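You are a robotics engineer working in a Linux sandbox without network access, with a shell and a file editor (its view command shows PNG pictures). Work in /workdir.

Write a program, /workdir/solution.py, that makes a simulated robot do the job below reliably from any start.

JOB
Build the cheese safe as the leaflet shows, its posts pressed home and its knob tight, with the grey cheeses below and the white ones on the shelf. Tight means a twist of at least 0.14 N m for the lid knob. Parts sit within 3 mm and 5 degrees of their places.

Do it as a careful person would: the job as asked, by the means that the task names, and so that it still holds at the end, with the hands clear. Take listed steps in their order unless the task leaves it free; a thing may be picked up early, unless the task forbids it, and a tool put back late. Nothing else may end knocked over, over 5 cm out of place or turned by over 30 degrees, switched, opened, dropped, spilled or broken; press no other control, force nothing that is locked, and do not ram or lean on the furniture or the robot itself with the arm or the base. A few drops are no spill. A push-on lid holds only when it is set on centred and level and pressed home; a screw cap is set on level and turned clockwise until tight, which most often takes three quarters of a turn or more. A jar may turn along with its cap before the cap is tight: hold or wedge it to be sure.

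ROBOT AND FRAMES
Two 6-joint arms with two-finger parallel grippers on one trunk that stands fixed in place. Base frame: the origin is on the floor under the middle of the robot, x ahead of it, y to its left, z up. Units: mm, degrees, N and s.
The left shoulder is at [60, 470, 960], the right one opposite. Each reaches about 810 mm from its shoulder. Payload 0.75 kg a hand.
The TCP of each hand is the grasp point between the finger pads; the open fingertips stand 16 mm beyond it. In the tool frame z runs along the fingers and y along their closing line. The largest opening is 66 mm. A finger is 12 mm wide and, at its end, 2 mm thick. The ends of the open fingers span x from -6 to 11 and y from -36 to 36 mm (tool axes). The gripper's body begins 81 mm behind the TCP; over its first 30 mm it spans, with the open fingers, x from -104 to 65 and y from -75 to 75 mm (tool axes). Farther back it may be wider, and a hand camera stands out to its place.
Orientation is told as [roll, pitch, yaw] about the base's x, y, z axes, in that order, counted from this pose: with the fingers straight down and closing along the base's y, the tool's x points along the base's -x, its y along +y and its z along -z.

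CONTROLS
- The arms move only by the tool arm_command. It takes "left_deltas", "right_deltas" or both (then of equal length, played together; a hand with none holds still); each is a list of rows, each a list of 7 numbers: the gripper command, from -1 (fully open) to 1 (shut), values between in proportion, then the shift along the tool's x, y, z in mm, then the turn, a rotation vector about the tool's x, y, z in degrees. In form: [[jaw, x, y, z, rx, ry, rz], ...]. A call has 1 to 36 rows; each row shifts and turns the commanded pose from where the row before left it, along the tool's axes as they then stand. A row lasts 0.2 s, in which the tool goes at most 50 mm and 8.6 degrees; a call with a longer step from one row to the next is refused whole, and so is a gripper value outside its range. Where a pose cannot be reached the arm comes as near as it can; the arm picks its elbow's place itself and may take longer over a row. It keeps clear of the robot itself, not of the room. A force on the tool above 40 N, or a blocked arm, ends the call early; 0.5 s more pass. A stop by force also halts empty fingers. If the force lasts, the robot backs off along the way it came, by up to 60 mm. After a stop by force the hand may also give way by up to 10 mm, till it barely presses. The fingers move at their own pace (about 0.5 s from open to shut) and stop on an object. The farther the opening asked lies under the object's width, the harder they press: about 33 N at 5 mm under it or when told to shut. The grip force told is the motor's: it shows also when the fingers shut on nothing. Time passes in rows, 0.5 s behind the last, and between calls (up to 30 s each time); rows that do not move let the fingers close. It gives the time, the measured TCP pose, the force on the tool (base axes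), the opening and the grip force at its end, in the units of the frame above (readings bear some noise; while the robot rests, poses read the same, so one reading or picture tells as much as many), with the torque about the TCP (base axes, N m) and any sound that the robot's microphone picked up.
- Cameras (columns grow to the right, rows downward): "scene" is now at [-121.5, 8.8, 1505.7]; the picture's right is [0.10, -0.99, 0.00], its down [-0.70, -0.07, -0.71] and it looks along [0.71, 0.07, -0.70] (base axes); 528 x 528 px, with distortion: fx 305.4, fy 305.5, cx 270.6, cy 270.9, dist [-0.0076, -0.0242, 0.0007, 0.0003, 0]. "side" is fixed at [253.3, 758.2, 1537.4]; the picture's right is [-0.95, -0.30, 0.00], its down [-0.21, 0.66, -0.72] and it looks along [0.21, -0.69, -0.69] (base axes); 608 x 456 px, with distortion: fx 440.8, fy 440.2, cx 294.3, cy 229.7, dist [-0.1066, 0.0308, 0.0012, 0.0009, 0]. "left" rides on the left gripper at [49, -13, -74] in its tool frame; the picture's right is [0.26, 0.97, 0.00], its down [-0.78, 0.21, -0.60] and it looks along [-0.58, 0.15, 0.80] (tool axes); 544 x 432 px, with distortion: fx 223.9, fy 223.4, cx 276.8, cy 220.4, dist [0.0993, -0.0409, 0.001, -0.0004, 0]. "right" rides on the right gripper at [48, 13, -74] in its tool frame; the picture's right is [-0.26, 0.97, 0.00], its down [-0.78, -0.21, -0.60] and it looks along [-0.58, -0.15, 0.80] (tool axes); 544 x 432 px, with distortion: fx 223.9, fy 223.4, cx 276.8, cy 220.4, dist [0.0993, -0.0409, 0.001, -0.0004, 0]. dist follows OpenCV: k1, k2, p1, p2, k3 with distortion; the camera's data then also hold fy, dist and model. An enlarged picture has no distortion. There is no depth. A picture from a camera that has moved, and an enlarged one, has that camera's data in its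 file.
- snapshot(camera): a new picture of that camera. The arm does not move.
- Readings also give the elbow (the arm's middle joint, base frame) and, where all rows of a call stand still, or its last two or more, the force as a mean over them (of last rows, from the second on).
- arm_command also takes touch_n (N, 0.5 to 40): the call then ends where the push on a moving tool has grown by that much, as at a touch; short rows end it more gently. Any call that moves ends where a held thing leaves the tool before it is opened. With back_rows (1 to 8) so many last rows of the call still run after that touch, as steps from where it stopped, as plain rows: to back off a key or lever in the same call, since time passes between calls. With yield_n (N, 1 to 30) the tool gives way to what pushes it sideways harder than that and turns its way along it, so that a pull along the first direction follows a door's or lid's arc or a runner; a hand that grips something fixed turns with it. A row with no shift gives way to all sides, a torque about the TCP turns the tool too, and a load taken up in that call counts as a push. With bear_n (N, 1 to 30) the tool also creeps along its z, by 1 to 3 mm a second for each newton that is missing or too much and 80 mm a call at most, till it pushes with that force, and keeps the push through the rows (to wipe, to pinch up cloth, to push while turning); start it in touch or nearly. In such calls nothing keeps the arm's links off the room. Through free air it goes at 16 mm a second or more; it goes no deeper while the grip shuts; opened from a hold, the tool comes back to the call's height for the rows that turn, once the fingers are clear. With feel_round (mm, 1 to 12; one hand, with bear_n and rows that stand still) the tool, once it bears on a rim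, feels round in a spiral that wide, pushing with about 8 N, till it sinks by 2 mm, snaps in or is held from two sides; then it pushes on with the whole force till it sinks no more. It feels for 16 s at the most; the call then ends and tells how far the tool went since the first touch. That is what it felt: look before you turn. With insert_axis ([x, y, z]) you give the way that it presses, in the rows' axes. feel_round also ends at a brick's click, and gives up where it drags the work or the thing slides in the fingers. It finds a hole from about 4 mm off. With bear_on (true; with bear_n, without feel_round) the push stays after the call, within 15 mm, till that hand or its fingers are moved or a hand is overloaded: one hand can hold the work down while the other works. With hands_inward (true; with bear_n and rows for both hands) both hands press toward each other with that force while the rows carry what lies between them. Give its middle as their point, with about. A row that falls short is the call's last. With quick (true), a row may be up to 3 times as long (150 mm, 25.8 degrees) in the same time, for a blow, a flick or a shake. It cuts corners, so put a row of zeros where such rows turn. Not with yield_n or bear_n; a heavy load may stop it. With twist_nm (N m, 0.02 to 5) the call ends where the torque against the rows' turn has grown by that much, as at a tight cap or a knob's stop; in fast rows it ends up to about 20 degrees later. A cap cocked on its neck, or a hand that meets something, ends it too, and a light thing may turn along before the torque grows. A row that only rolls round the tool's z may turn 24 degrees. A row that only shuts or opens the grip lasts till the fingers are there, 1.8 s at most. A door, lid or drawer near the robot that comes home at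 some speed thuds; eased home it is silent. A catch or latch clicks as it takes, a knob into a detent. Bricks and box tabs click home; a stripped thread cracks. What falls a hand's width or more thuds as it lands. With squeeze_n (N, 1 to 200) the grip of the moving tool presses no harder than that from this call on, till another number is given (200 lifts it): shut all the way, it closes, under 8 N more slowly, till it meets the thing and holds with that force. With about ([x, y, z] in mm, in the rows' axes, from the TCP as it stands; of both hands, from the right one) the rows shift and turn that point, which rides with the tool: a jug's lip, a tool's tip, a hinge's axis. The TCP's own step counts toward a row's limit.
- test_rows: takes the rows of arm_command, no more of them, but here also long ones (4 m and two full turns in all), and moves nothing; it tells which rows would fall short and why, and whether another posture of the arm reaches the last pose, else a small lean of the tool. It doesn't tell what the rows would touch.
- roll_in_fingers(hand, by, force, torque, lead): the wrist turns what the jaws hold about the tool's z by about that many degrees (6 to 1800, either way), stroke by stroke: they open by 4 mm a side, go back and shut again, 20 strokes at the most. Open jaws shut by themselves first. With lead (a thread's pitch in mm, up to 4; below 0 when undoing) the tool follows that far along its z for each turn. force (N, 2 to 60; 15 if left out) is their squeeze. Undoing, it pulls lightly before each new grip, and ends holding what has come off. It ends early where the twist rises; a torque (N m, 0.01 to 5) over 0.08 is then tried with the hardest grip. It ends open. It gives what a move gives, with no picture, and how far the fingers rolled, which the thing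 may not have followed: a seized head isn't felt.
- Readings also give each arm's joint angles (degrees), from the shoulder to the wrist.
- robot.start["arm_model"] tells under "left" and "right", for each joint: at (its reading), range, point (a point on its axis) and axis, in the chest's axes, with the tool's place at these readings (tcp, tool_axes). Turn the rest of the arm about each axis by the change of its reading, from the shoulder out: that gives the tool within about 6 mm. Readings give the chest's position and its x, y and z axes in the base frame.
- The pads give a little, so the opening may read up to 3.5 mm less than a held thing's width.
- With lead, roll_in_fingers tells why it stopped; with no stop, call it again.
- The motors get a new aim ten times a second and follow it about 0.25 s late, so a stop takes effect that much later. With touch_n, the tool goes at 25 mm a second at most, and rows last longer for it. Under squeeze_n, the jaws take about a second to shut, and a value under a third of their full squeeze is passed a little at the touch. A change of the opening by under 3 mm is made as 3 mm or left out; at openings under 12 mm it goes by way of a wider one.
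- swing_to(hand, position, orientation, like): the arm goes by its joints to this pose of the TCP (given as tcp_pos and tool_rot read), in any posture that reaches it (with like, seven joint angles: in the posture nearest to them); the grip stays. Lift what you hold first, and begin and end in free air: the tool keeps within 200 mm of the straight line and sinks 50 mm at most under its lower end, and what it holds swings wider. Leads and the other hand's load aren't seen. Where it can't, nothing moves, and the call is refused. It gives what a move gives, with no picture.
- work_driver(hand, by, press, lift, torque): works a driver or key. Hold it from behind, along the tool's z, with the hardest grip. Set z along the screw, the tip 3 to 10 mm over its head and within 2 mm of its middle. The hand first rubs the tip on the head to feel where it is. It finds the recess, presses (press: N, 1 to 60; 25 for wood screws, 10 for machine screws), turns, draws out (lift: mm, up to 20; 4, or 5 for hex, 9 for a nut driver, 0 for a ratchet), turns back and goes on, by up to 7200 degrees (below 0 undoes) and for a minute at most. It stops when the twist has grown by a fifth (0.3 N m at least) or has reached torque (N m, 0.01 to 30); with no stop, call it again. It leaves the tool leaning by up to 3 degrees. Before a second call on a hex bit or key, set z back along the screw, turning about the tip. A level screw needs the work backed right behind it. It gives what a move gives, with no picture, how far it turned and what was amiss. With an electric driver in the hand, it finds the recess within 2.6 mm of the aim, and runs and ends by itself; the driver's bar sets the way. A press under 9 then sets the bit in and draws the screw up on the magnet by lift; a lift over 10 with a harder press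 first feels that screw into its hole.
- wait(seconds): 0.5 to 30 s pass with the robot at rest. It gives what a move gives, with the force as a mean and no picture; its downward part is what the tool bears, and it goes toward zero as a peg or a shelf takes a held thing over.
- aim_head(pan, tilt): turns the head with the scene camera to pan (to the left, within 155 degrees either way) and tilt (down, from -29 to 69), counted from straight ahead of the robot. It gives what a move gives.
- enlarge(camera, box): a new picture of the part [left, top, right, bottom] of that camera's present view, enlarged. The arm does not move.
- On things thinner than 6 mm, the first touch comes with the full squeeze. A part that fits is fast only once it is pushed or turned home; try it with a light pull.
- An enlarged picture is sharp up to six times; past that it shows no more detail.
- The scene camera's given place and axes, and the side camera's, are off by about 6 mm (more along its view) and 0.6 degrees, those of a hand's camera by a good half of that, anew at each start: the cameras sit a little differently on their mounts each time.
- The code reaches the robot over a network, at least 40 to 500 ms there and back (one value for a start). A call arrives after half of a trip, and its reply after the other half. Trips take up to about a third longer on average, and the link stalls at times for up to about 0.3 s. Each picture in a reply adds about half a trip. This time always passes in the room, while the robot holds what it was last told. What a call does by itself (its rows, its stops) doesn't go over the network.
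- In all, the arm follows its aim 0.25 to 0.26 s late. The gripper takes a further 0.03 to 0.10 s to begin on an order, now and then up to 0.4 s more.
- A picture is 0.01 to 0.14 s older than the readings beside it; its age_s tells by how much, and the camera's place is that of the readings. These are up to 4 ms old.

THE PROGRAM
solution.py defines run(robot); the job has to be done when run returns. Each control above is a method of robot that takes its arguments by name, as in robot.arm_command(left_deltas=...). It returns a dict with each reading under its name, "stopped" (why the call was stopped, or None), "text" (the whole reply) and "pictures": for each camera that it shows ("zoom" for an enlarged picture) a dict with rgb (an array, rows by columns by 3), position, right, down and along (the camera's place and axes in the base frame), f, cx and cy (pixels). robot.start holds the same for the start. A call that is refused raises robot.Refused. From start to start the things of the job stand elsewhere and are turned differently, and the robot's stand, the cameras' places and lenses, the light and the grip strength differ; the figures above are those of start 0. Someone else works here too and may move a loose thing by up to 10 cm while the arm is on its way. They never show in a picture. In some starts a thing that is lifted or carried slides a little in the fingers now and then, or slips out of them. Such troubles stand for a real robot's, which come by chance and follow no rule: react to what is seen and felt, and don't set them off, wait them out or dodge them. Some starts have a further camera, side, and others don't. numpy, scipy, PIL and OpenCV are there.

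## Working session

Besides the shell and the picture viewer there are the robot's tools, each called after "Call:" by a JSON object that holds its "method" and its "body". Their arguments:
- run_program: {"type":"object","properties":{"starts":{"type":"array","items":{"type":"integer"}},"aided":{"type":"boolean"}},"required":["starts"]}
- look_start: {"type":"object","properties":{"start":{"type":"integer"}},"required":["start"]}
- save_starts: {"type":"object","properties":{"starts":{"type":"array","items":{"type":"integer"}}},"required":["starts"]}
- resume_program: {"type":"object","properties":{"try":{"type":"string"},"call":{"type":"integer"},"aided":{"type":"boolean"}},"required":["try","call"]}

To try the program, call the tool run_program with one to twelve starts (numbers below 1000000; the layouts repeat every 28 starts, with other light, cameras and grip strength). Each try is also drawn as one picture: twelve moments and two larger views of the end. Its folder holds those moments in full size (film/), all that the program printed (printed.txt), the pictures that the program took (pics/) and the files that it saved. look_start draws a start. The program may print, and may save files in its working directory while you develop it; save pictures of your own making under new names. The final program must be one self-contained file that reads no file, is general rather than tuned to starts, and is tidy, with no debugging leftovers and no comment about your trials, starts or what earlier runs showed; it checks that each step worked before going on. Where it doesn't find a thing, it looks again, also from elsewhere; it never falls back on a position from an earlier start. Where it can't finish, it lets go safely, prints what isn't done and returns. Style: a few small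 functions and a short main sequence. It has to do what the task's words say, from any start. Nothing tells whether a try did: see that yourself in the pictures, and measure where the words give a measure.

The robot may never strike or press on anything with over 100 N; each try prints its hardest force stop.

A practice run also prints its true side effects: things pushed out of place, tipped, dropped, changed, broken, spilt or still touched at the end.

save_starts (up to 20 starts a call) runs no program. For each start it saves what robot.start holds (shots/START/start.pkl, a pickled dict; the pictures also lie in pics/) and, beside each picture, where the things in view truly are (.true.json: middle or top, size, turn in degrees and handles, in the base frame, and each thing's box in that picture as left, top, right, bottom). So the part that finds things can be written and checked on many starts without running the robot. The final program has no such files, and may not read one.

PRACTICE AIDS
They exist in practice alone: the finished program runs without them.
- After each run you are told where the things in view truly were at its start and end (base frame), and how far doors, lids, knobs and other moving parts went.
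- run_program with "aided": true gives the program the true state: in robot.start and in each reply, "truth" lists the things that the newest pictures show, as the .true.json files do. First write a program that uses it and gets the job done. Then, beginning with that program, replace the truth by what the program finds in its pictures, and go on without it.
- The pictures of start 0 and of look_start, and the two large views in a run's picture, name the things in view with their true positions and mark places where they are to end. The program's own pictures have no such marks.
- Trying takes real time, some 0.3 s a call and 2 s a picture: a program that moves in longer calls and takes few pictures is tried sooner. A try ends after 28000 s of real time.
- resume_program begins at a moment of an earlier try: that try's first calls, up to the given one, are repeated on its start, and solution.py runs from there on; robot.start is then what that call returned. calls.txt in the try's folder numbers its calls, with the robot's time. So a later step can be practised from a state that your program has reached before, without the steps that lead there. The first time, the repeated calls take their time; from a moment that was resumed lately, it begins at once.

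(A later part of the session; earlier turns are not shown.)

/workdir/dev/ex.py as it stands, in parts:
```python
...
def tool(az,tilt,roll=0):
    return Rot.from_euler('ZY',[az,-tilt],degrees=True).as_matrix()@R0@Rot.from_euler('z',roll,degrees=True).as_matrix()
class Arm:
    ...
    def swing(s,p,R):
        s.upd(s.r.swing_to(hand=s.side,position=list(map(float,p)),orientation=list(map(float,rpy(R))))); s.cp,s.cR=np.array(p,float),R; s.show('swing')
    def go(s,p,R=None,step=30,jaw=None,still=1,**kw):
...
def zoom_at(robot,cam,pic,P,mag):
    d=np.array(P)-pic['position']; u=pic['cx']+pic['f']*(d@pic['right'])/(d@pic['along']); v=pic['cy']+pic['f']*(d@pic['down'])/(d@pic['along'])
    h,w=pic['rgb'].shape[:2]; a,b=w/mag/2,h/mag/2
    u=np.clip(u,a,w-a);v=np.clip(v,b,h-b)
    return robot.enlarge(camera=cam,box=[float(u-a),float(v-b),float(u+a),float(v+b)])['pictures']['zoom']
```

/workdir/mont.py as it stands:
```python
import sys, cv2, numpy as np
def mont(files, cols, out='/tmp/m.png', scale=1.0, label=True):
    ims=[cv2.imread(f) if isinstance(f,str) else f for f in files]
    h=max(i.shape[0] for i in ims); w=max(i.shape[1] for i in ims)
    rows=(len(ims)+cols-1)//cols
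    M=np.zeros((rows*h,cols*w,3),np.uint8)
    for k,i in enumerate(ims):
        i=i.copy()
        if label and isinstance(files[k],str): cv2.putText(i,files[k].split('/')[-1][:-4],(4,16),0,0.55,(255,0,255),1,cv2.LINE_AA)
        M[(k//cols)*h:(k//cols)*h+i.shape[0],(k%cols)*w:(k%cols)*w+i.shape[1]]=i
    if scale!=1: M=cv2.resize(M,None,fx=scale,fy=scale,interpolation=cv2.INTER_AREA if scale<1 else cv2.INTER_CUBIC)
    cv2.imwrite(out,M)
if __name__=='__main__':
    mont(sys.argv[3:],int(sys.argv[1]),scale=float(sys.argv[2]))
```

```bash
cd /workdir/runs/004_start0; cut -c1-150 printed.txt | head -32; ls pics; cd pics; python3 /workdir/mont.py 3 1 $(ls *.png | grep -v ^000)
```

```text
swing right t 1.7 p [ 251.9 -418.1 1148. ] err [ 1.9  1.9 -2. ] [-0.   0.4  0.3] q [15.0, -27.3, 0.0, 99.1, 0.2, 108.7, 14.6] F [0.6 1.6 1.7] T [-0.02
swing left t 3.3 p [ 301.3  398.6 1096.5] err [ 1.3 -1.4 -3.5] [ 0.4  0.9 -0.1] q [16.6, -19.3, 0.0, 102.9, -0.1, 97.4, 16.4] F [ 1.3 -1.4  1.5] T [0.
go left t 5.1 p [ 396.8  303.5 1042.7] err [-3.2  3.5 -7.3] [ 0.7  1.2 -0.3] q [26.3, 4.1, 0.0, 88.3, -0.1, 89.1, 26.0] F [-2.9  1.8 -1.8] T [0.01, 0.
go left t 7.0 p [429.7 201.3 997.1] err [-0.3  1.3 -2.9] [0.3 0.6 0.2] q [37.1, 7.6, 0.0, 94.7, -2.9, 58.6, 8.3] F [0.6 0.3 1.4] T [0.01, -0.01, -0.02
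go left t 8.0 p [429.8 201.1 996.7] err [-0.2  1.1 -3.3] [0.3 0.6 0.2] q [37.1, 7.6, 0.0, 94.8, -2.9, 58.5, 8.3] F [ 1.1 -0.1  0.8] T [0.04, 0.02, 0.0
go left t 9.0 p [429.7 201.2 996.5] err [-0.3  1.2 -3.5] [0.3 0.6 0.2] q [37.1, 7.6, 0.0, 94.8, -2.9, 58.5, 8.3] F [ 0.3 -0.7  0.6] T [0.03, -0.01, 0.
go left t 9.9 p [429.6 201.2 996.2] err [-0.4  1.2 -3.8] [0.3 0.6 0.2] q [37.1, 7.6, 0.0, 94.8, -2.9, 58.5, 8.3] F [0.3 0.2 1.1] T [0.06, 0.06, 0.0] o
go left t 10.9 p [429.4 201.1 996. ] err [-1.6  1.1 -4. ] [0.4 0.7 0.1] q [37.1, 7.6, 0.0, 94.8, -2.8, 58.5, 8.2] F [0.  0.4 1.3] T [0.02, 0.02, 0.0] 
go left t 11.8 p [429.5 200.8 994.8] err [-2.5  0.8 -5.2] [0.5 0.7 0. ] q [37.1, 7.8, 0.0, 94.9, -2.8, 58.5, 8.1] F [-0.5  0.7  0.3] T [0.04, 0.0, 0.0
go left t 12.8 p [429.5 200.8 993.7] err [-3.5  0.8 -6.3] [ 0.6  0.8 -0.1] q [37.1, 7.9, 0.0, 94.9, -2.7, 58.5, 8.0] F [-0.9 -0.2  0.6] T [0.02, 0.03,
go left t 13.7 p [429.6 200.9 992.5] err [-4.4  0.9 -7.5] [ 0.7  1.  -0.2] q [37.1, 8.1, 0.0, 94.9, -2.7, 58.5, 7.9] F [-0.4  0.7 -0.7] T [0.04, 0.04,
go left t 14.7 p [429.7 200.9 992.5] err [-3.3  0.9 -7.5] [ 0.7  1.  -0.2] q [37.1, 8.1, 0.0, 94.9, -2.7, 58.5, 7.9] F [-0.8  0.6 -0.3] T [0.03, -0.03
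go left t 15.7 p [429.8 200.8 992.5] err [-2.2  0.8 -7.5] [ 0.7  1.  -0.1] q [37.1, 8.1, 0.0, 94.9, -2.7, 58.4, 7.9] F [0.4 0.6 0.6] T [0.05, 0.04, -0
go left t 16.6 p [429.9 200.8 992.4] err [-1.1  0.8 -7.6] [ 0.6  0.9 -0.1] q [37.1, 8.1, 0.0, 94.9, -2.7, 58.4, 7.9] F [1.  0.3 0.4] T [0.04, 0.01, -0
go left t 17.6 p [429.8 200.8 992.2] err [-0.2  0.8 -7.8] [ 0.7  1.  -0.1] q [37.1, 8.1, 0.0, 94.9, -2.7, 58.4, 7.9] F [ 1.4 -0.4  0.3] T [0.01, -0.01
go left t 18.5 p [429.4 200.7 991.7] err [-0.6 -0.3 -8.3] [ 0.7  1.  -0.2] q [37.1, 8.1, 0.0, 95.0, -2.7, 58.4, 7.9] F [ 1.3 -0.4  0.6] T [0.03, 0.01,
go left t 19.5 p [429.2 201.4 990.8] err [-0.8 -0.6 -9.2] [ 0.7  1.1 -0.2] q [37.1, 8.1, 0.0, 95.2, -2.7, 58.3, 7.9] F [ 1.3 -1.1  0.2] T [0.02, 0.0, 
go left t 20.4 p [428.6 201.7 989.9] err [ -1.4  -1.3 -10.1] [ 0.8  1.2 -0.2] q [37.1, 8.1, 0.0, 95.3, -2.7, 58.3, 7.9] F [ 1.1 -1.1  0.2] T [0.05, 0.
go left t 21.4 p [428.5 201.8 989.8] err [ -1.5  -0.2 -10.2] [ 0.8  1.3 -0.2] q [37.1, 8.1, 0.0, 95.3, -2.7, 58.3, 7.9] F [ 1.9 -1.1  0.6] T [-0.01, 0
go left t 22.3 p [428.5 201.9 989.8] err [ -1.5   0.9 -10.2] [ 0.8  1.3 -0.2] q [37.0, 8.1, 0.0, 95.3, -2.7, 58.3, 7.9] F [ 0.7 -0.4  0.5] T [0.0, 0.0
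go left t 23.3 p [428.4 201.8 989.8] err [ -1.6   1.8 -10.2] [ 0.8  1.3 -0.1] q [37.1, 8.1, 0.0, 95.3, -2.7, 58.3, 8.0] F [ 0.7  0.5 -0.4] T [0.02, -0
go left t 24.3 p [428.1 202.1 989.7] err [ -1.9   2.1 -11.3] [ 0.9  1.3 -0.1] q [37.1, 8.1, 0.0, 95.3, -2.7, 58.4, 8.0] F [-0.7  1.3 -0.2] T [-0.06, -
go left t 25.2 p [427.6 202.3 989.5] err [ -2.4   2.3 -12.5] [ 1.   1.5 -0.1] q [37.1, 8.1, 0.0, 95.3, -2.7, 58.6, 8.0] F [-1.1  1.  -0.8] T [-0.04, -
go left t 26.2 p [427.3 202.5 989.5] err [ -2.7   2.5 -13.5] [ 1.1  1.5 -0. ] q [37.1, 8.1, 0.0, 95.3, -2.7, 58.8, 8.0] F [-0.5  1.  -0.6] T [-0.03, 0
go left t 27.1 p [427.1 202.8 989.7] err [ -2.9   2.8 -14.3] [ 1.2  1.6 -0. ] q [37.1, 8.0, 0.0, 95.3, -2.7, 58.9, 8.0] F [-1.3 -0.4 -0.9] T [-0.01, -
go left t 28.1 p [426.7 203.1 989.8] err [ -3.3   3.1 -15.2] [ 1.3  1.8 -0. ] q [37.1, 8.0, 0.0, 95.2, -2.7, 59.1, 8.0] F [-0.9 -0.1 -0.6] T [0.01, -0
go left t 29.0 p [426.8 203.  990. ] err [ -3.2   3.  -14. ] [ 1.2  1.7 -0. ] q [37.1, 8.0, 0.0, 95.2, -2.7, 59.1, 8.0] F [-0.4  0.4  0.3] T [0.01, 0.
go left t 30.0 p [427.1 202.8 990.1] err [ -2.9   2.8 -12.9] [ 1.2  1.6 -0. ] q [37.1, 8.0, 0.0, 95.2, -2.7, 59.0, 8.0] F [-0.5  0.1 -0.7] T [-0.01, 0
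go left t 30.9 p [427.4 202.5 990.4] err [ -2.6   2.5 -11.6] [ 1.1  1.5 -0. ] q [37.1, 8.0, 0.0, 95.1, -2.7, 58.9, 8.0] F [-0.8  0.7 -0.8] T [0.04, 0.
go left t 31.9 p [427.9 202.  990.7] err [ -2.1   2.  -10.3] [ 0.9  1.4 -0.1] q [37.1, 8.0, 0.0, 95.1, -2.7, 58.8, 8.0] F [-0.8 -0.7  0.5] T [0.04, 0.
go left t 33.2 p [403.  174.4 981.6] err [-2.   4.4 -8.4] [ 1.2  0.9 -0. ] q [40.9, 20.5, 0.0, 77.0, -0.3, 84.1, 10.8] F [-1.9  2.4 -0.9] T [0.02, -0.
go left t 35.4 p [516.8 176.2 921.1] err [-3.2  1.2 -8.9] [0.8 1.3 0. ] q [33.2, 27.9, 0.0, 78.9, -1.4, 54.8, 3.8] F [-0.9  0.7  0.3] T [0.02, 0.03, 0
000_left.json
000_left.png
000_right.json
000_right.png
000_scene.json
000_scene.png
000_side.json
000_side.png
038_left.json
038_left.png
039_zoom.json
039_zoom.png
040_zoom.json
040_zoom.png
041_zoom.json
041_zoom.png
042_zoom.json
042_zoom.png
044_left.json
044_left.png
045_zoom.json
045_zoom.png
046_zoom.json
046_zoom.png
050_left.json
050_left.png
053_zoom.json
053_zoom.png
```

View /tmp/m.png

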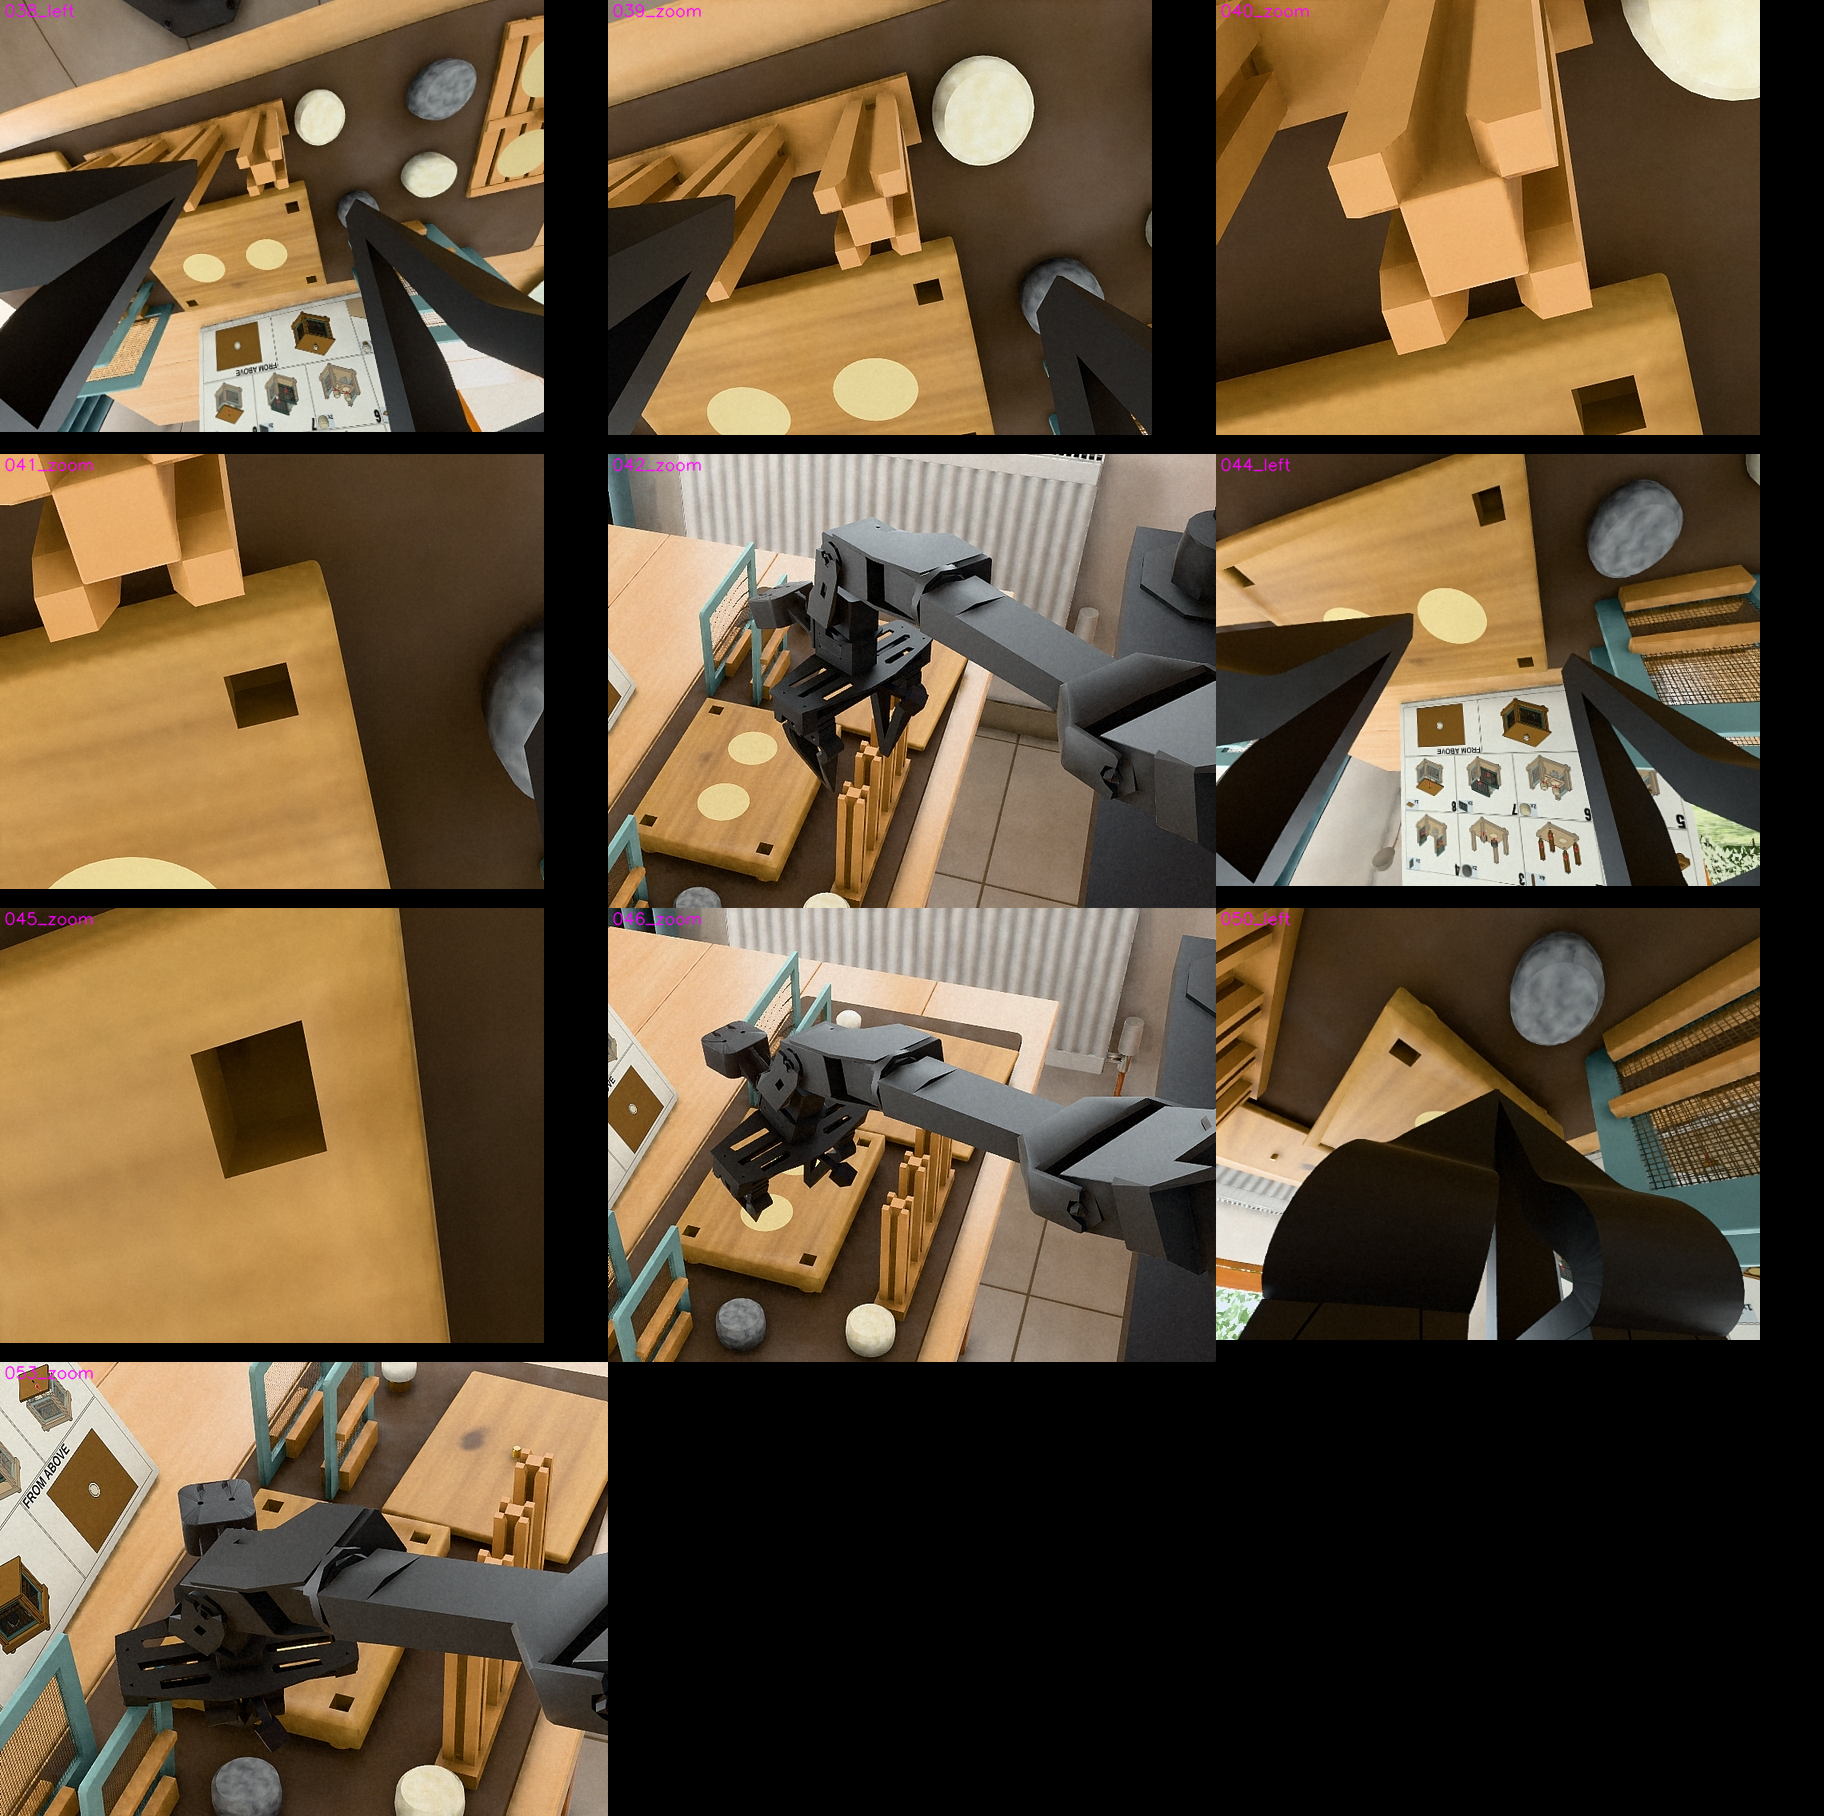

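```bash
cd /workdir; cat dev/ex.py > solution.py; cat >> solution.py <<'E'
def run(robot):
    L=Arm(robot,'left');R=Arm(robot,'right')
    R.swing([250,-420,1150],tool(0,0))
    L.go([400,210,1050],tool(0,0),jaw=1)
    L.go([495,215,950],tool(0,0))
    L.go([495,215,828],tool(0,0),step=15)
    for y in (200,190,180,170,160):
        L.go([495,y,828],step=5)
        print(L.last['truth'][0])
    L.go([495,215,828])
    L.go([495,215,1000])
    L.go([300,400,1100],jaw=-1)
    # gripper from the side
    R.swing([400,-150,1100],tool(30,0))
    L.swing([400,150,1120],tool(-90,90,180))
    p=robot.snapshot(camera='left')['pictures']['left']
    p=robot.snapshot(camera='scene')['pictures']['scene']
    zoom_at(robot,'scene',p,[400,-150,1170],3)
    zoom_at(robot,'scene',p,[400,200,1120],3)
    R.go([400,-150,1100],tool(30,0,90))
    zoom_at(robot,'scene',p,[400,-150,1170],3)
    L.go([400,150,1120],tool(-90,90,90))
    zoom_at(robot,'scene',p,[400,200,1120],3)
    p=robot.snapshot(camera='left')['pictures']['left']
E
```

```text
(no output)
```

Call:
{"method": "run_program", "body": {"starts": [0], "aided": true}}

```text
start 0: the program ran to its end; ended at 32 s after 23 calls; force stops 0; side effects: none; picture: runs/005_start0/film.png
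truly, at the start (base frame, mm): cheese safe base middle [560.0, 80.0, 805.0], turned -90.0 degrees; end panel middle [596.0, 300.0, 848.0], turned -90.0 degrees; long panel middle [665.0, 330.0, 848.0], turned -90.0 degrees; end panel middle [596.0, -140.0, 848.0], turned -90.0 degrees; long panel middle [665.0, -170.0, 848.0], turned -90.0 degrees; slatted shelf middle [475.0, 445.0, 805.0], turned 0.0 degrees; grey goat cheese middle [538.0, 254.0, 800.0], turned -178.0 degrees; grey goat cheese middle [422.0, 335.0, 800.0], turned -90.0 degrees; white goat cheese middle [414.0, 222.0, 800.0], turned 175.0 degrees; white goat cheese middle [510.0, 335.0, 800.0], turned -90.0 degrees; cheese safe lid middle [454.0, -175.0, 797.0], turned -95.0 degrees; corner post middle [405.0, 170.0, 857.0], turned 180.0 degrees; corner post middle [405.0, 110.0, 857.0], turned 180.0 degrees; corner post middle [405.0, 50.0, 857.0], turned 180.0 degrees; corner post middle [405.0, -10.0, 857.0], turned 180.0 degrees; lid knob middle [597.0, -270.0, 802.0], turned 153.0 degrees
truly, at the end (base frame, mm): cheese safe base middle [569.0, 55.0, 805.0], turned -87.0 degrees; end panel middle [596.0, 300.0, 848.0], turned -90.0 degrees; long panel middle [665.0, 330.0, 848.0], turned -90.0 degrees; end panel middle [596.0, -140.0, 848.0], turned -90.0 degrees; long panel middle [665.0, -170.0, 848.0], turned -90.0 degrees; slatted shelf middle [475.0, 445.0, 805.0], turned 0.0 degrees; grey goat cheese middle [538.0, 254.0, 800.0], turned -178.0 degrees; grey goat cheese middle [422.0, 335.0, 800.0], turned -90.0 degrees; white goat cheese middle [414.0, 222.0, 800.0], turned 175.0 degrees; white goat cheese middle [510.0, 335.0, 800.0], turned -90.0 degrees; cheese safe lid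 middle [454.0, -175.0, 797.0], turned -95.0 degrees; corner post middle [405.0, 170.0, 857.0], turned 180.0 degrees; corner post middle [405.0, 110.0, 857.0], turned 180.0 degrees; corner post middle [405.0, 50.0, 857.0], turned 180.0 degrees; corner post middle [405.0, -10.0, 857.0], turned 180.0 degrees; lid knob middle [597.0, -270.0, 802.0], turned 153.0 degrees
], 'size': [230.0, 170.0, 42.0], 'yaw': -90.0, 'tilt': 0, 'foot_top_z': [784.0, 826.0]}
go left t 11.7 p [498.3 188.9 829.1] err [3.3 8.9 1.1] [-0.   0.4  0.6] q [32.6, 41.9, 0.0, 70.5, 0.3, 68.0, 33.1] F [-5.2  5.7  3.8] T [-0.05, -0.04, -0.02] op 0.0 25.6 None
{'name': 'cheese safe base', 'centre': [564.0, 71.0, 805.0], 'size': [230.0, 170.0, 42.0], 'yaw': -89.0, 'tilt': 0, 'foot_top_z': [784.0, 826.0]}
go left t 12.8 p [499.1 180.2 830. ] err [ 4.1 10.2  2. ] [-0.   0.3  0.8] q [33.4, 43.0, 0.0, 68.4, 0.2, 69.0, 34.0] F [-5.2  5.4  3.8] T [-0.09, -0.04, -0.02] op 0.0 25.8 None
{'name': 'cheese safe base', 'centre': [566.0, 64.0, 805.0], 'size': [230.0, 170.0, 42.0], 'yaw': -88.0, 'tilt': 0, 'foot_top_z': [784.0, 826.0]}
go left t 14.0 p [500.4 170.4 830.4] err [ 5.4 10.4  2.4] [-0.   0.3  0.8] q [34.2, 44.2, 0.0, 65.9, 0.1, 70.1, 34.9] F [-4.2  6.6  4.5] T [-0.04, -0.03, -0.01] op 0.0 25.5 None
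{'name': 'cheese safe base', 'centre': [569.0, 55.0, 805.0], 'size': [230.0, 170.0, 42.0], 'yaw': -87.0, 'tilt': 0, 'foot_top_z': [784.0, 826.0]}
go left t 15.1 p [493.4 213.5 817.8] err [ -1.6  -1.5 -10.2] [0.1 1.1 0.2] q [30.4, 40.1, 0.0, 76.4, 0.6, 64.6, 30.3] F [ 3.9 -2.4 -1.3] T [0.06, -0.02, -0.01] op 0.0 26.0 None
go left t 17.1 p [493.7 213.1 985.4] err [ -1.3  -1.9 -14.6] [ 0.4  1.9 -0.1] q [30.4, 32.3, 0.0, 57.2, 0.6, 92.4, 30.2] F [-1.3  0.7 -1.5] T [-0.03, -0.01, 0.03] op 0.0 25.8 None
go left t 19.8 p [ 301.8  400.  1098.3] err [ 1.8  0.  -1.7] [-0.7  0.1 -0.2] q [15.6, -20.0, 0.0, 103.1, 0.7, 96.8, 15.5] F [ 2.3 -0.2  1.5] T [0.02, 0.0, 0.04] op 65.9 0.1 None
swing right t 21.6 p [ 400.  -152.1 1091.6] err [ 0.  -2.1 -8.4] [-1.   1.1 -0.4] q [43.1, 25.6, 0.0, 47.7, 0.0, 108.2, 13.4] F [-3.  -2.4 -2.9] T [-0.07, 0.04, -0.01] op 65.9 0.0 None
solution.py:49: UserWarning: Gimbal lock detected. Setting third angle to zero since it is not possible to uniquely determine all angles.
  L.swing([400,150,1120],tool(-90,90,180))
swing left t 24.3 p [ 401.8  151.3 1115.6] err [ 1.8  1.3 -4.4] [ 0.7  0.1 -0. ] q [19.2, 6.5, 0.0, 110.0, 98.3, 72.6, 62.4] F [0.2 1.4 0.9] T [0.0, -0.06, -0.04] op 65.9 0.1 None
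go right t 28.0 p [ 401.  -150.8 1091.5] err [ 1.  -0.8 -8.5] [-0.9  1.   0.1] q [43.1, 26.0, 0.0, 47.0, 0.0, 108.3, 102.9] F [-1.5 -1.5 -0.9] T [0.04, -0.04, 0.06] op 65.9 0.1 None
go left t 31.4 p [ 402.3  151.1 1112.3] err [ 2.3  1.1 -7.7] [ 0.7 -0.1  0.3] q [19.3, 6.7, 0.0, 110.3, 98.6, 72.3, 151.6] F [0.6 0.5 0.7] T [0.03, -0.03, -0.02] op 65.9 0.0 None
```

```bash
cd /workdir/runs/005_start0; grep -v '^{' printed.txt | cut -c1-200  | head -9; cd pics; python3 /workdir/mont.py 3 1 $(ls *.png | grep -v ^000 | grep -v scene)
```

```text
swing right t 1.7 p [ 251.8 -417.8 1147.5] err [ 1.8  2.2 -2.5] [-0.   0.4  0.4] q [15.0, -27.3, 0.0, 99.2, 0.2, 108.6, 14.7] F [0.6 1.6 1.7] T [-0.02, -0.04, -0.01] op 65.9 0.0 None
go left t 3.7 p [ 397.6  212.3 1049.5] err [-2.4  2.3 -0.5] [-0.1  0.5 -0.1] q [37.2, 13.1, 0.0, 74.8, 0.4, 92.4, 37.0] F [-3.3  1.3 -1.3] T [0.07, -0.01, 0.01] op 0.0 25.6 None
go left t 5.4 p [491.7 214.8 949. ] err [-3.3 -0.2 -1. ] [-0.2  0.7 -0.2] q [30.4, 31.1, 0.0, 66.1, 0.6, 83.5, 30.1] F [-3.7  1.7 -0.4] T [0.05, 0.0, 0.03] op 0.0 25.8 None
go left t 8.0 p [496.9 211.7 832.5] err [ 1.9 -3.3  4.5] [-0.7 -0.2 -0. ] q [30.4, 38.5, 0.0, 76.3, 0.6, 64.7, 30.1] F [ 0.1 -1.   0.1] T [0.05, -0.02, -0.02] op 0.0 26.0 None
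go left t 9.4 p [493.3 200.7 827.7] err [-1.7  0.7 -0.3] [-0.3  0.6 -0.1] q [31.7, 40.0, 0.0, 74.5, 0.6, 65.9, 31.2] F [-3.5  2.2  0.3] T [-0.03, -0.04, -0.03] op 0.0 26.1 None
go left t 10.5 p [496.1 197.  828.5] err [1.1 7.  0.5] [-0.   0.7  0.4] q [31.9, 40.9, 0.0, 72.6, 0.4, 67.1, 32.0] F [-4.9  6.   3.2] T [-0.01, -0.04, -0.05] op 0.0 25.8 None
go left t 11.7 p [498.3 188.9 829.1] err [3.3 8.9 1.1] [-0.   0.4  0.6] q [32.6, 41.9, 0.0, 70.5, 0.3, 68.0, 33.1] F [-5.2  5.7  3.8] T [-0.05, -0.04, -0.02] op 0.0 25.6 None
go left t 12.8 p [499.1 180.2 830. ] err [ 4.1 10.2  2. ] [-0.   0.3  0.8] q [33.4, 43.0, 0.0, 68.4, 0.2, 69.0, 34.0] F [-5.2  5.4  3.8] T [-0.09, -0.04, -0.02] op 0.0 25.8 None
go left t 14.0 p [500.4 170.4 830.4] err [ 5.4 10.4  2.4] [-0.   0.3  0.8] q [34.2, 44.2, 0.0, 65.9, 0.1, 70.1, 34.9] F [-4.2  6.6  4.5] T [-0.04, -0.03, -0.01] op 0.0 25.5 None
```

View /tmp/m.png

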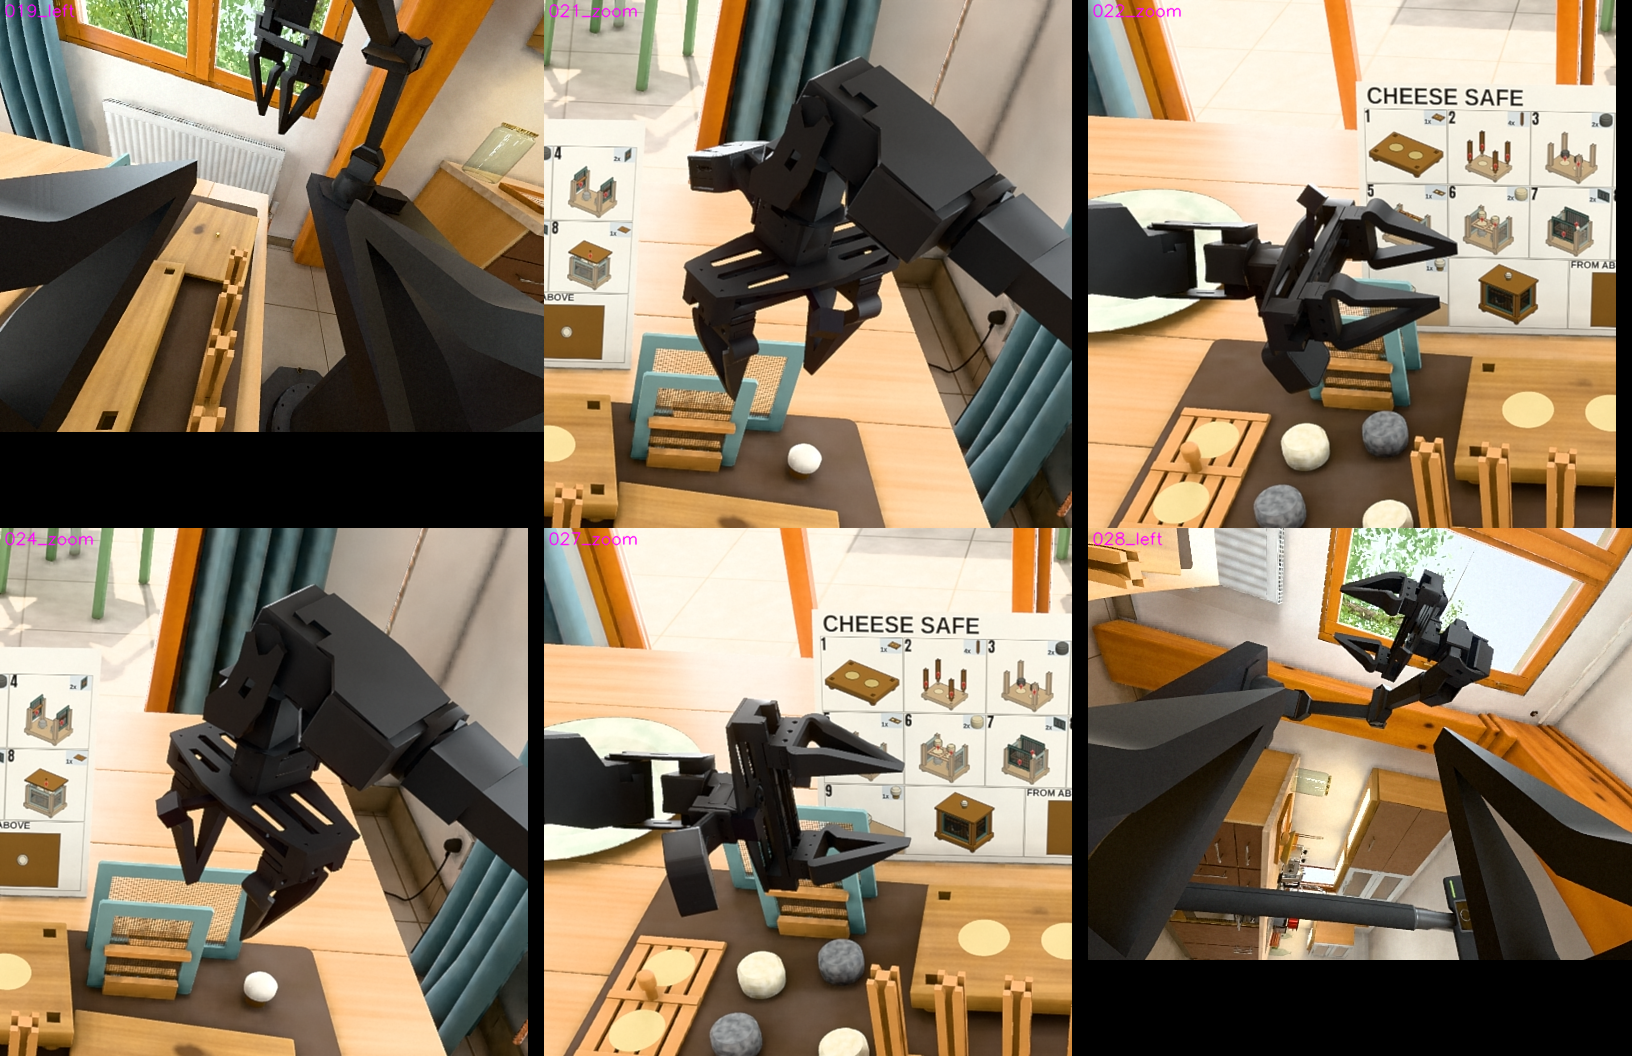

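```bash
cd /workdir; cat > dev/geo.py <<'E'
import numpy as np, cv2, json
from scipy.optimize import least_squares
from scipy.spatial.transform import Rotation as Rot
np.set_printoptions(precision=2,suppress=True,linewidth=200)
def load(f):
    d=json.load(open(f[:-4]+'.json')); d={k:(np.array(v,float) if isinstance(v,list) else v) for k,v in d.items()}
    d['rgb']=cv2.imread(f)[...,::-1].copy(); return d
def crop(f,box,s,out='/tmp/c.png',grid=20):
    im=cv2.imread(f)[box[1]:box[3],box[0]:box[2]]
    im=cv2.resize(im,None,fx=s,fy=s,interpolation=cv2.INTER_CUBIC)
    for x in range((box[0]//grid+1)*grid,box[2],grid):
        X=int((x-box[0]+.5)*s); cv2.line(im,(X,0),(X,8),(255,0,255)); cv2.putText(im,str(x),(X-12,20),0,.4,(255,0,255))
    for y in range((box[1]//grid+1)*grid,box[3],grid):
        Y=int((y-box[1]+.5)*s); cv2.line(im,(0,Y),(8,Y),(255,0,255)); cv2.putText(im,str(y),(10,Y+4),0,.4,(255,0,255))
    cv2.imwrite(out,im); return im
E
cat dev/ex.py > solution.py; cat >> solution.py <<'E'
def look(robot,A,pts,mags):
    p=robot.snapshot(camera=A.side)['pictures'][A.side]
    for P,m in zip(pts,mags): zoom_at(robot,A.side,p,P,m)
def run(robot):
    L=Arm(robot,'left');R=Arm(robot,'right')
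    R.go([300,-350,1150],tool(0,0)); L.go([300,380,1150],tool(0,0))
    robot.aim_head(pan=6,tilt=46)
    p=robot.snapshot(camera='scene')['pictures']['scene']
    for P in ([560,80,826],[405,80,860],[630,310,850],[630,-150,850],[475,445,800],[470,280,800],[454,-175,800],[597,-270,800]): zoom_at(robot,'scene',p,P,6)
    L.go([480,330,1000],tool(0,0))
    look(robot,L,[[596,300,850],[475,445,800],[510,335,800],[560,80,826],[405,140,860]],[2,2,5,2,2])
    L.go([480,400,900],tool(-20,20))
    look(robot,L,[[596,300,850],[475,445,800],[510,335,800]],[2,2,4])
    L.go([480,400,1050],tool(-20,20))
    L.go([560,330,1000],tool(-20,30,-160))
    look(robot,L,[[596,300,900],[665,330,900],[560,80,826]],[2,2,2])
    L.go([450,400,1000],tool(-60,50,-160))
    L.go([470,290,920],tool(-80,70,-160))
    look(robot,L,[[596,300,850],[405,170,860],[405,170,920],[560,190,805]],[2,2,6,3])
    L.go([450,400,1100],tool(-60,50,-160))
    R.go([480,-250,920],tool(10,15))
    look(robot,R,[[454,-175,800],[597,-270,800],[596,-140,850],[560,0,810]],[6,6,2,2])
    R.go([480,-330,850],tool(25,45))
    look(robot,R,[[454,-175,800],[597,-270,800],[596,-140,850],[560,0,810]],[6,6,2,2])
E
```

```text
(no output)
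```

Call:
{"method": "run_program", "body": {"starts": [0]}}

```text
start 0: the program ran to its end; ended at 31 s after 50 calls; force stops 0; side effects: none; picture: runs/006_start0/film.png
truly, at the start (base frame, mm): cheese safe base middle [560.0, 80.0, 805.0], turned -90.0 degrees; end panel middle [596.0, 300.0, 848.0], turned -90.0 degrees; long panel middle [665.0, 330.0, 848.0], turned -90.0 degrees; end panel middle [596.0, -140.0, 848.0], turned -90.0 degrees; long panel middle [665.0, -170.0, 848.0], turned -90.0 degrees; slatted shelf middle [475.0, 445.0, 805.0], turned 0.0 degrees; grey goat cheese middle [538.0, 254.0, 800.0], turned -178.0 degrees; grey goat cheese middle [422.0, 335.0, 800.0], turned -90.0 degrees; white goat cheese middle [414.0, 222.0, 800.0], turned 175.0 degrees; white goat cheese middle [510.0, 335.0, 800.0], turned -90.0 degrees; cheese safe lid middle [454.0, -175.0, 797.0], turned -95.0 degrees; corner post middle [405.0, 170.0, 857.0], turned 180.0 degrees; corner post middle [405.0, 110.0, 857.0], turned 180.0 degrees; corner post middle [405.0, 50.0, 857.0], turned 180.0 degrees; corner post middle [405.0, -10.0, 857.0], turned 180.0 degrees; lid knob middle [597.0, -270.0, 802.0], turned 153.0 degrees
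truly, at the end (base frame, mm): cheese safe base middle [560.0, 80.0, 805.0], turned -90.0 degrees; end panel middle [596.0, 300.0, 848.0], turned -90.0 degrees; long panel middle [665.0, 330.0, 848.0], turned -90.0 degrees; end panel middle [596.0, -140.0, 848.0], turned -90.0 degrees; long panel middle [665.0, -170.0, 848.0], turned -90.0 degrees; slatted shelf middle [475.0, 445.0, 805.0], turned 0.0 degrees; grey goat cheese middle [538.0, 254.0, 800.0], turned -178.0 degrees; grey goat cheese middle [422.0, 335.0, 800.0], turned -90.0 degrees; white goat cheese middle [414.0, 222.0, 800.0], turned 175.0 degrees; white goat cheese middle [510.0, 335.0, 800.0], turned -90.0 degrees; cheese safe lid middle [478.0, -221.0, 797.0], turned -95.0 degrees; corner post middle [405.0, 170.0, 857.0], turned 180.0 degrees; corner post middle [405.0, 110.0, 857.0], turned -180.0 degrees; corner post middle [405.0, 50.0, 857.0], turned -180.0 degrees; corner post middle [405.0, -10.0, 857.0], turned -180.0 degrees; lid knob middle [597.0, -270.0, 802.0], turned 153.0 degrees
go right t 2.8 p [ 300.2 -350.1 1147.2] err [ 0.2 -0.1 -2.8] [ 0.5  0.6 -0. ] q [26.0, -14.8, 0.0, 89.0, 0.7, 106.1, 26.2] F [0.3 1.6 0.7] T [-0.04, 0.0, -0.01] op 65.9 0.0 None
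go left t 5.3 p [ 301.   379.9 1148.2] err [ 1.  -0.1 -1.8] [-0.5  0.1  0.1] q [20.0, -17.0, 0.0, 90.8, 0.6, 106.2, 20.3] F [ 1.  -1.5  1.1] T [0.04, -0.06, 0.01] op 65.9 0.0 None
go left t 9.5 p [475.  328.5 997.8] err [-5.  -1.5 -2.2] [-0.4  0.7  0. ] q [18.5, 16.5, 0.0, 79.9, 0.6, 84.2, 18.4] F [-3.   1.2 -1. ] T [0.02, 0.03, 0.02] op 65.9 0.0 None
go left t 11.7 p [479.5 396.8 894. ] err [-0.5 -3.2 -6. ] [-0.7  1.1 -0.1] q [7.5, 9.9, 0.0, 113.0, 8.1, 39.0, -18.0] F [ 3.1 -0.6 -0.8] T [0.01, 0.04, 0.01] op 65.9 0.1 None
go left t 13.7 p [ 477.6  398.1 1037.8] err [ -2.4  -1.9 -12.2] [-0.6  1.8 -0.6] q [7.2, 1.0, 0.0, 95.2, 5.9, 66.3, -14.7] F [-0.2  0.3 -1. ] T [0.02, -0.07, 0.0] op 65.9 0.0 None
go left t 19.1 p [557.3 333.5 996.8] err [-2.7  3.5 -3.2] [-0.5  0.9 -0.2] q [14.0, 13.1, 0.0, 89.9, 4.9, 47.9, 151.6] F [-3.8  0.6 -0.5] T [-0.02, -0.01, -0.01] op 65.9 0.0 None
go left t 21.6 p [451.  398.7 994.9] err [ 1.  -1.3 -5.1] [-0.7  0.5 -0.2] q [-11.3, -0.6, 0.0, 118.0, 58.1, 59.9, 58.8] F [ 3.2 -0.1  0.1] T [0.03, -0.01, 0.05] op 65.9 0.1 None
go left t 23.3 p [466.9 289.7 918.9] err [-3.1 -0.3 -1.1] [-0.6  0.9  0.3] q [-0.8, 23.8, 0.0, 114.7, 83.3, 69.5, 25.3] F [-3.1  0.4  0.7] T [0.07, 0.03, 0.01] op 65.9 0.1 None
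go left t 26.1 p [ 450.2  400.3 1089.7] err [  0.2   0.3 -10.3] [-1.5  1.4 -0.4] q [-11.8, -5.9, 0.0, 105.1, 51.5, 71.7, 75.5] F [ 0.6  0.  -2.6] T [0.01, -0.02, 0.01] op 65.9 0.0 None
go right t 29.0 p [ 477.5 -251.8  920.3] err [-2.5 -1.8  0.3] [ 0.7  0.6 -0.6] q [29.4, 17.3, 0.0, 95.3, -5.2, 53.7, 22.6] F [-2.7 -1.4  0.7] T [0.0, 0.02, -0.04] op 65.9 0.0 None
go right t 30.8 p [ 478.9 -304.9  863. ] err [-1.1 25.1 13. ] [-1.7  7.6 -2.7] q [20.5, 12.5, 0.0, 124.1, 20.2, 6.4, -20.5] F [1.7 0.8 0. ] T [0.0, 0.06, 0.0] op 65.9 0.1 None
```

```bash
cd /workdir/runs/006_start0/pics; python3 /workdir/mont.py 6 0.55 $(ls *.png | grep -v ^000 )
```

```text
(no output)
```

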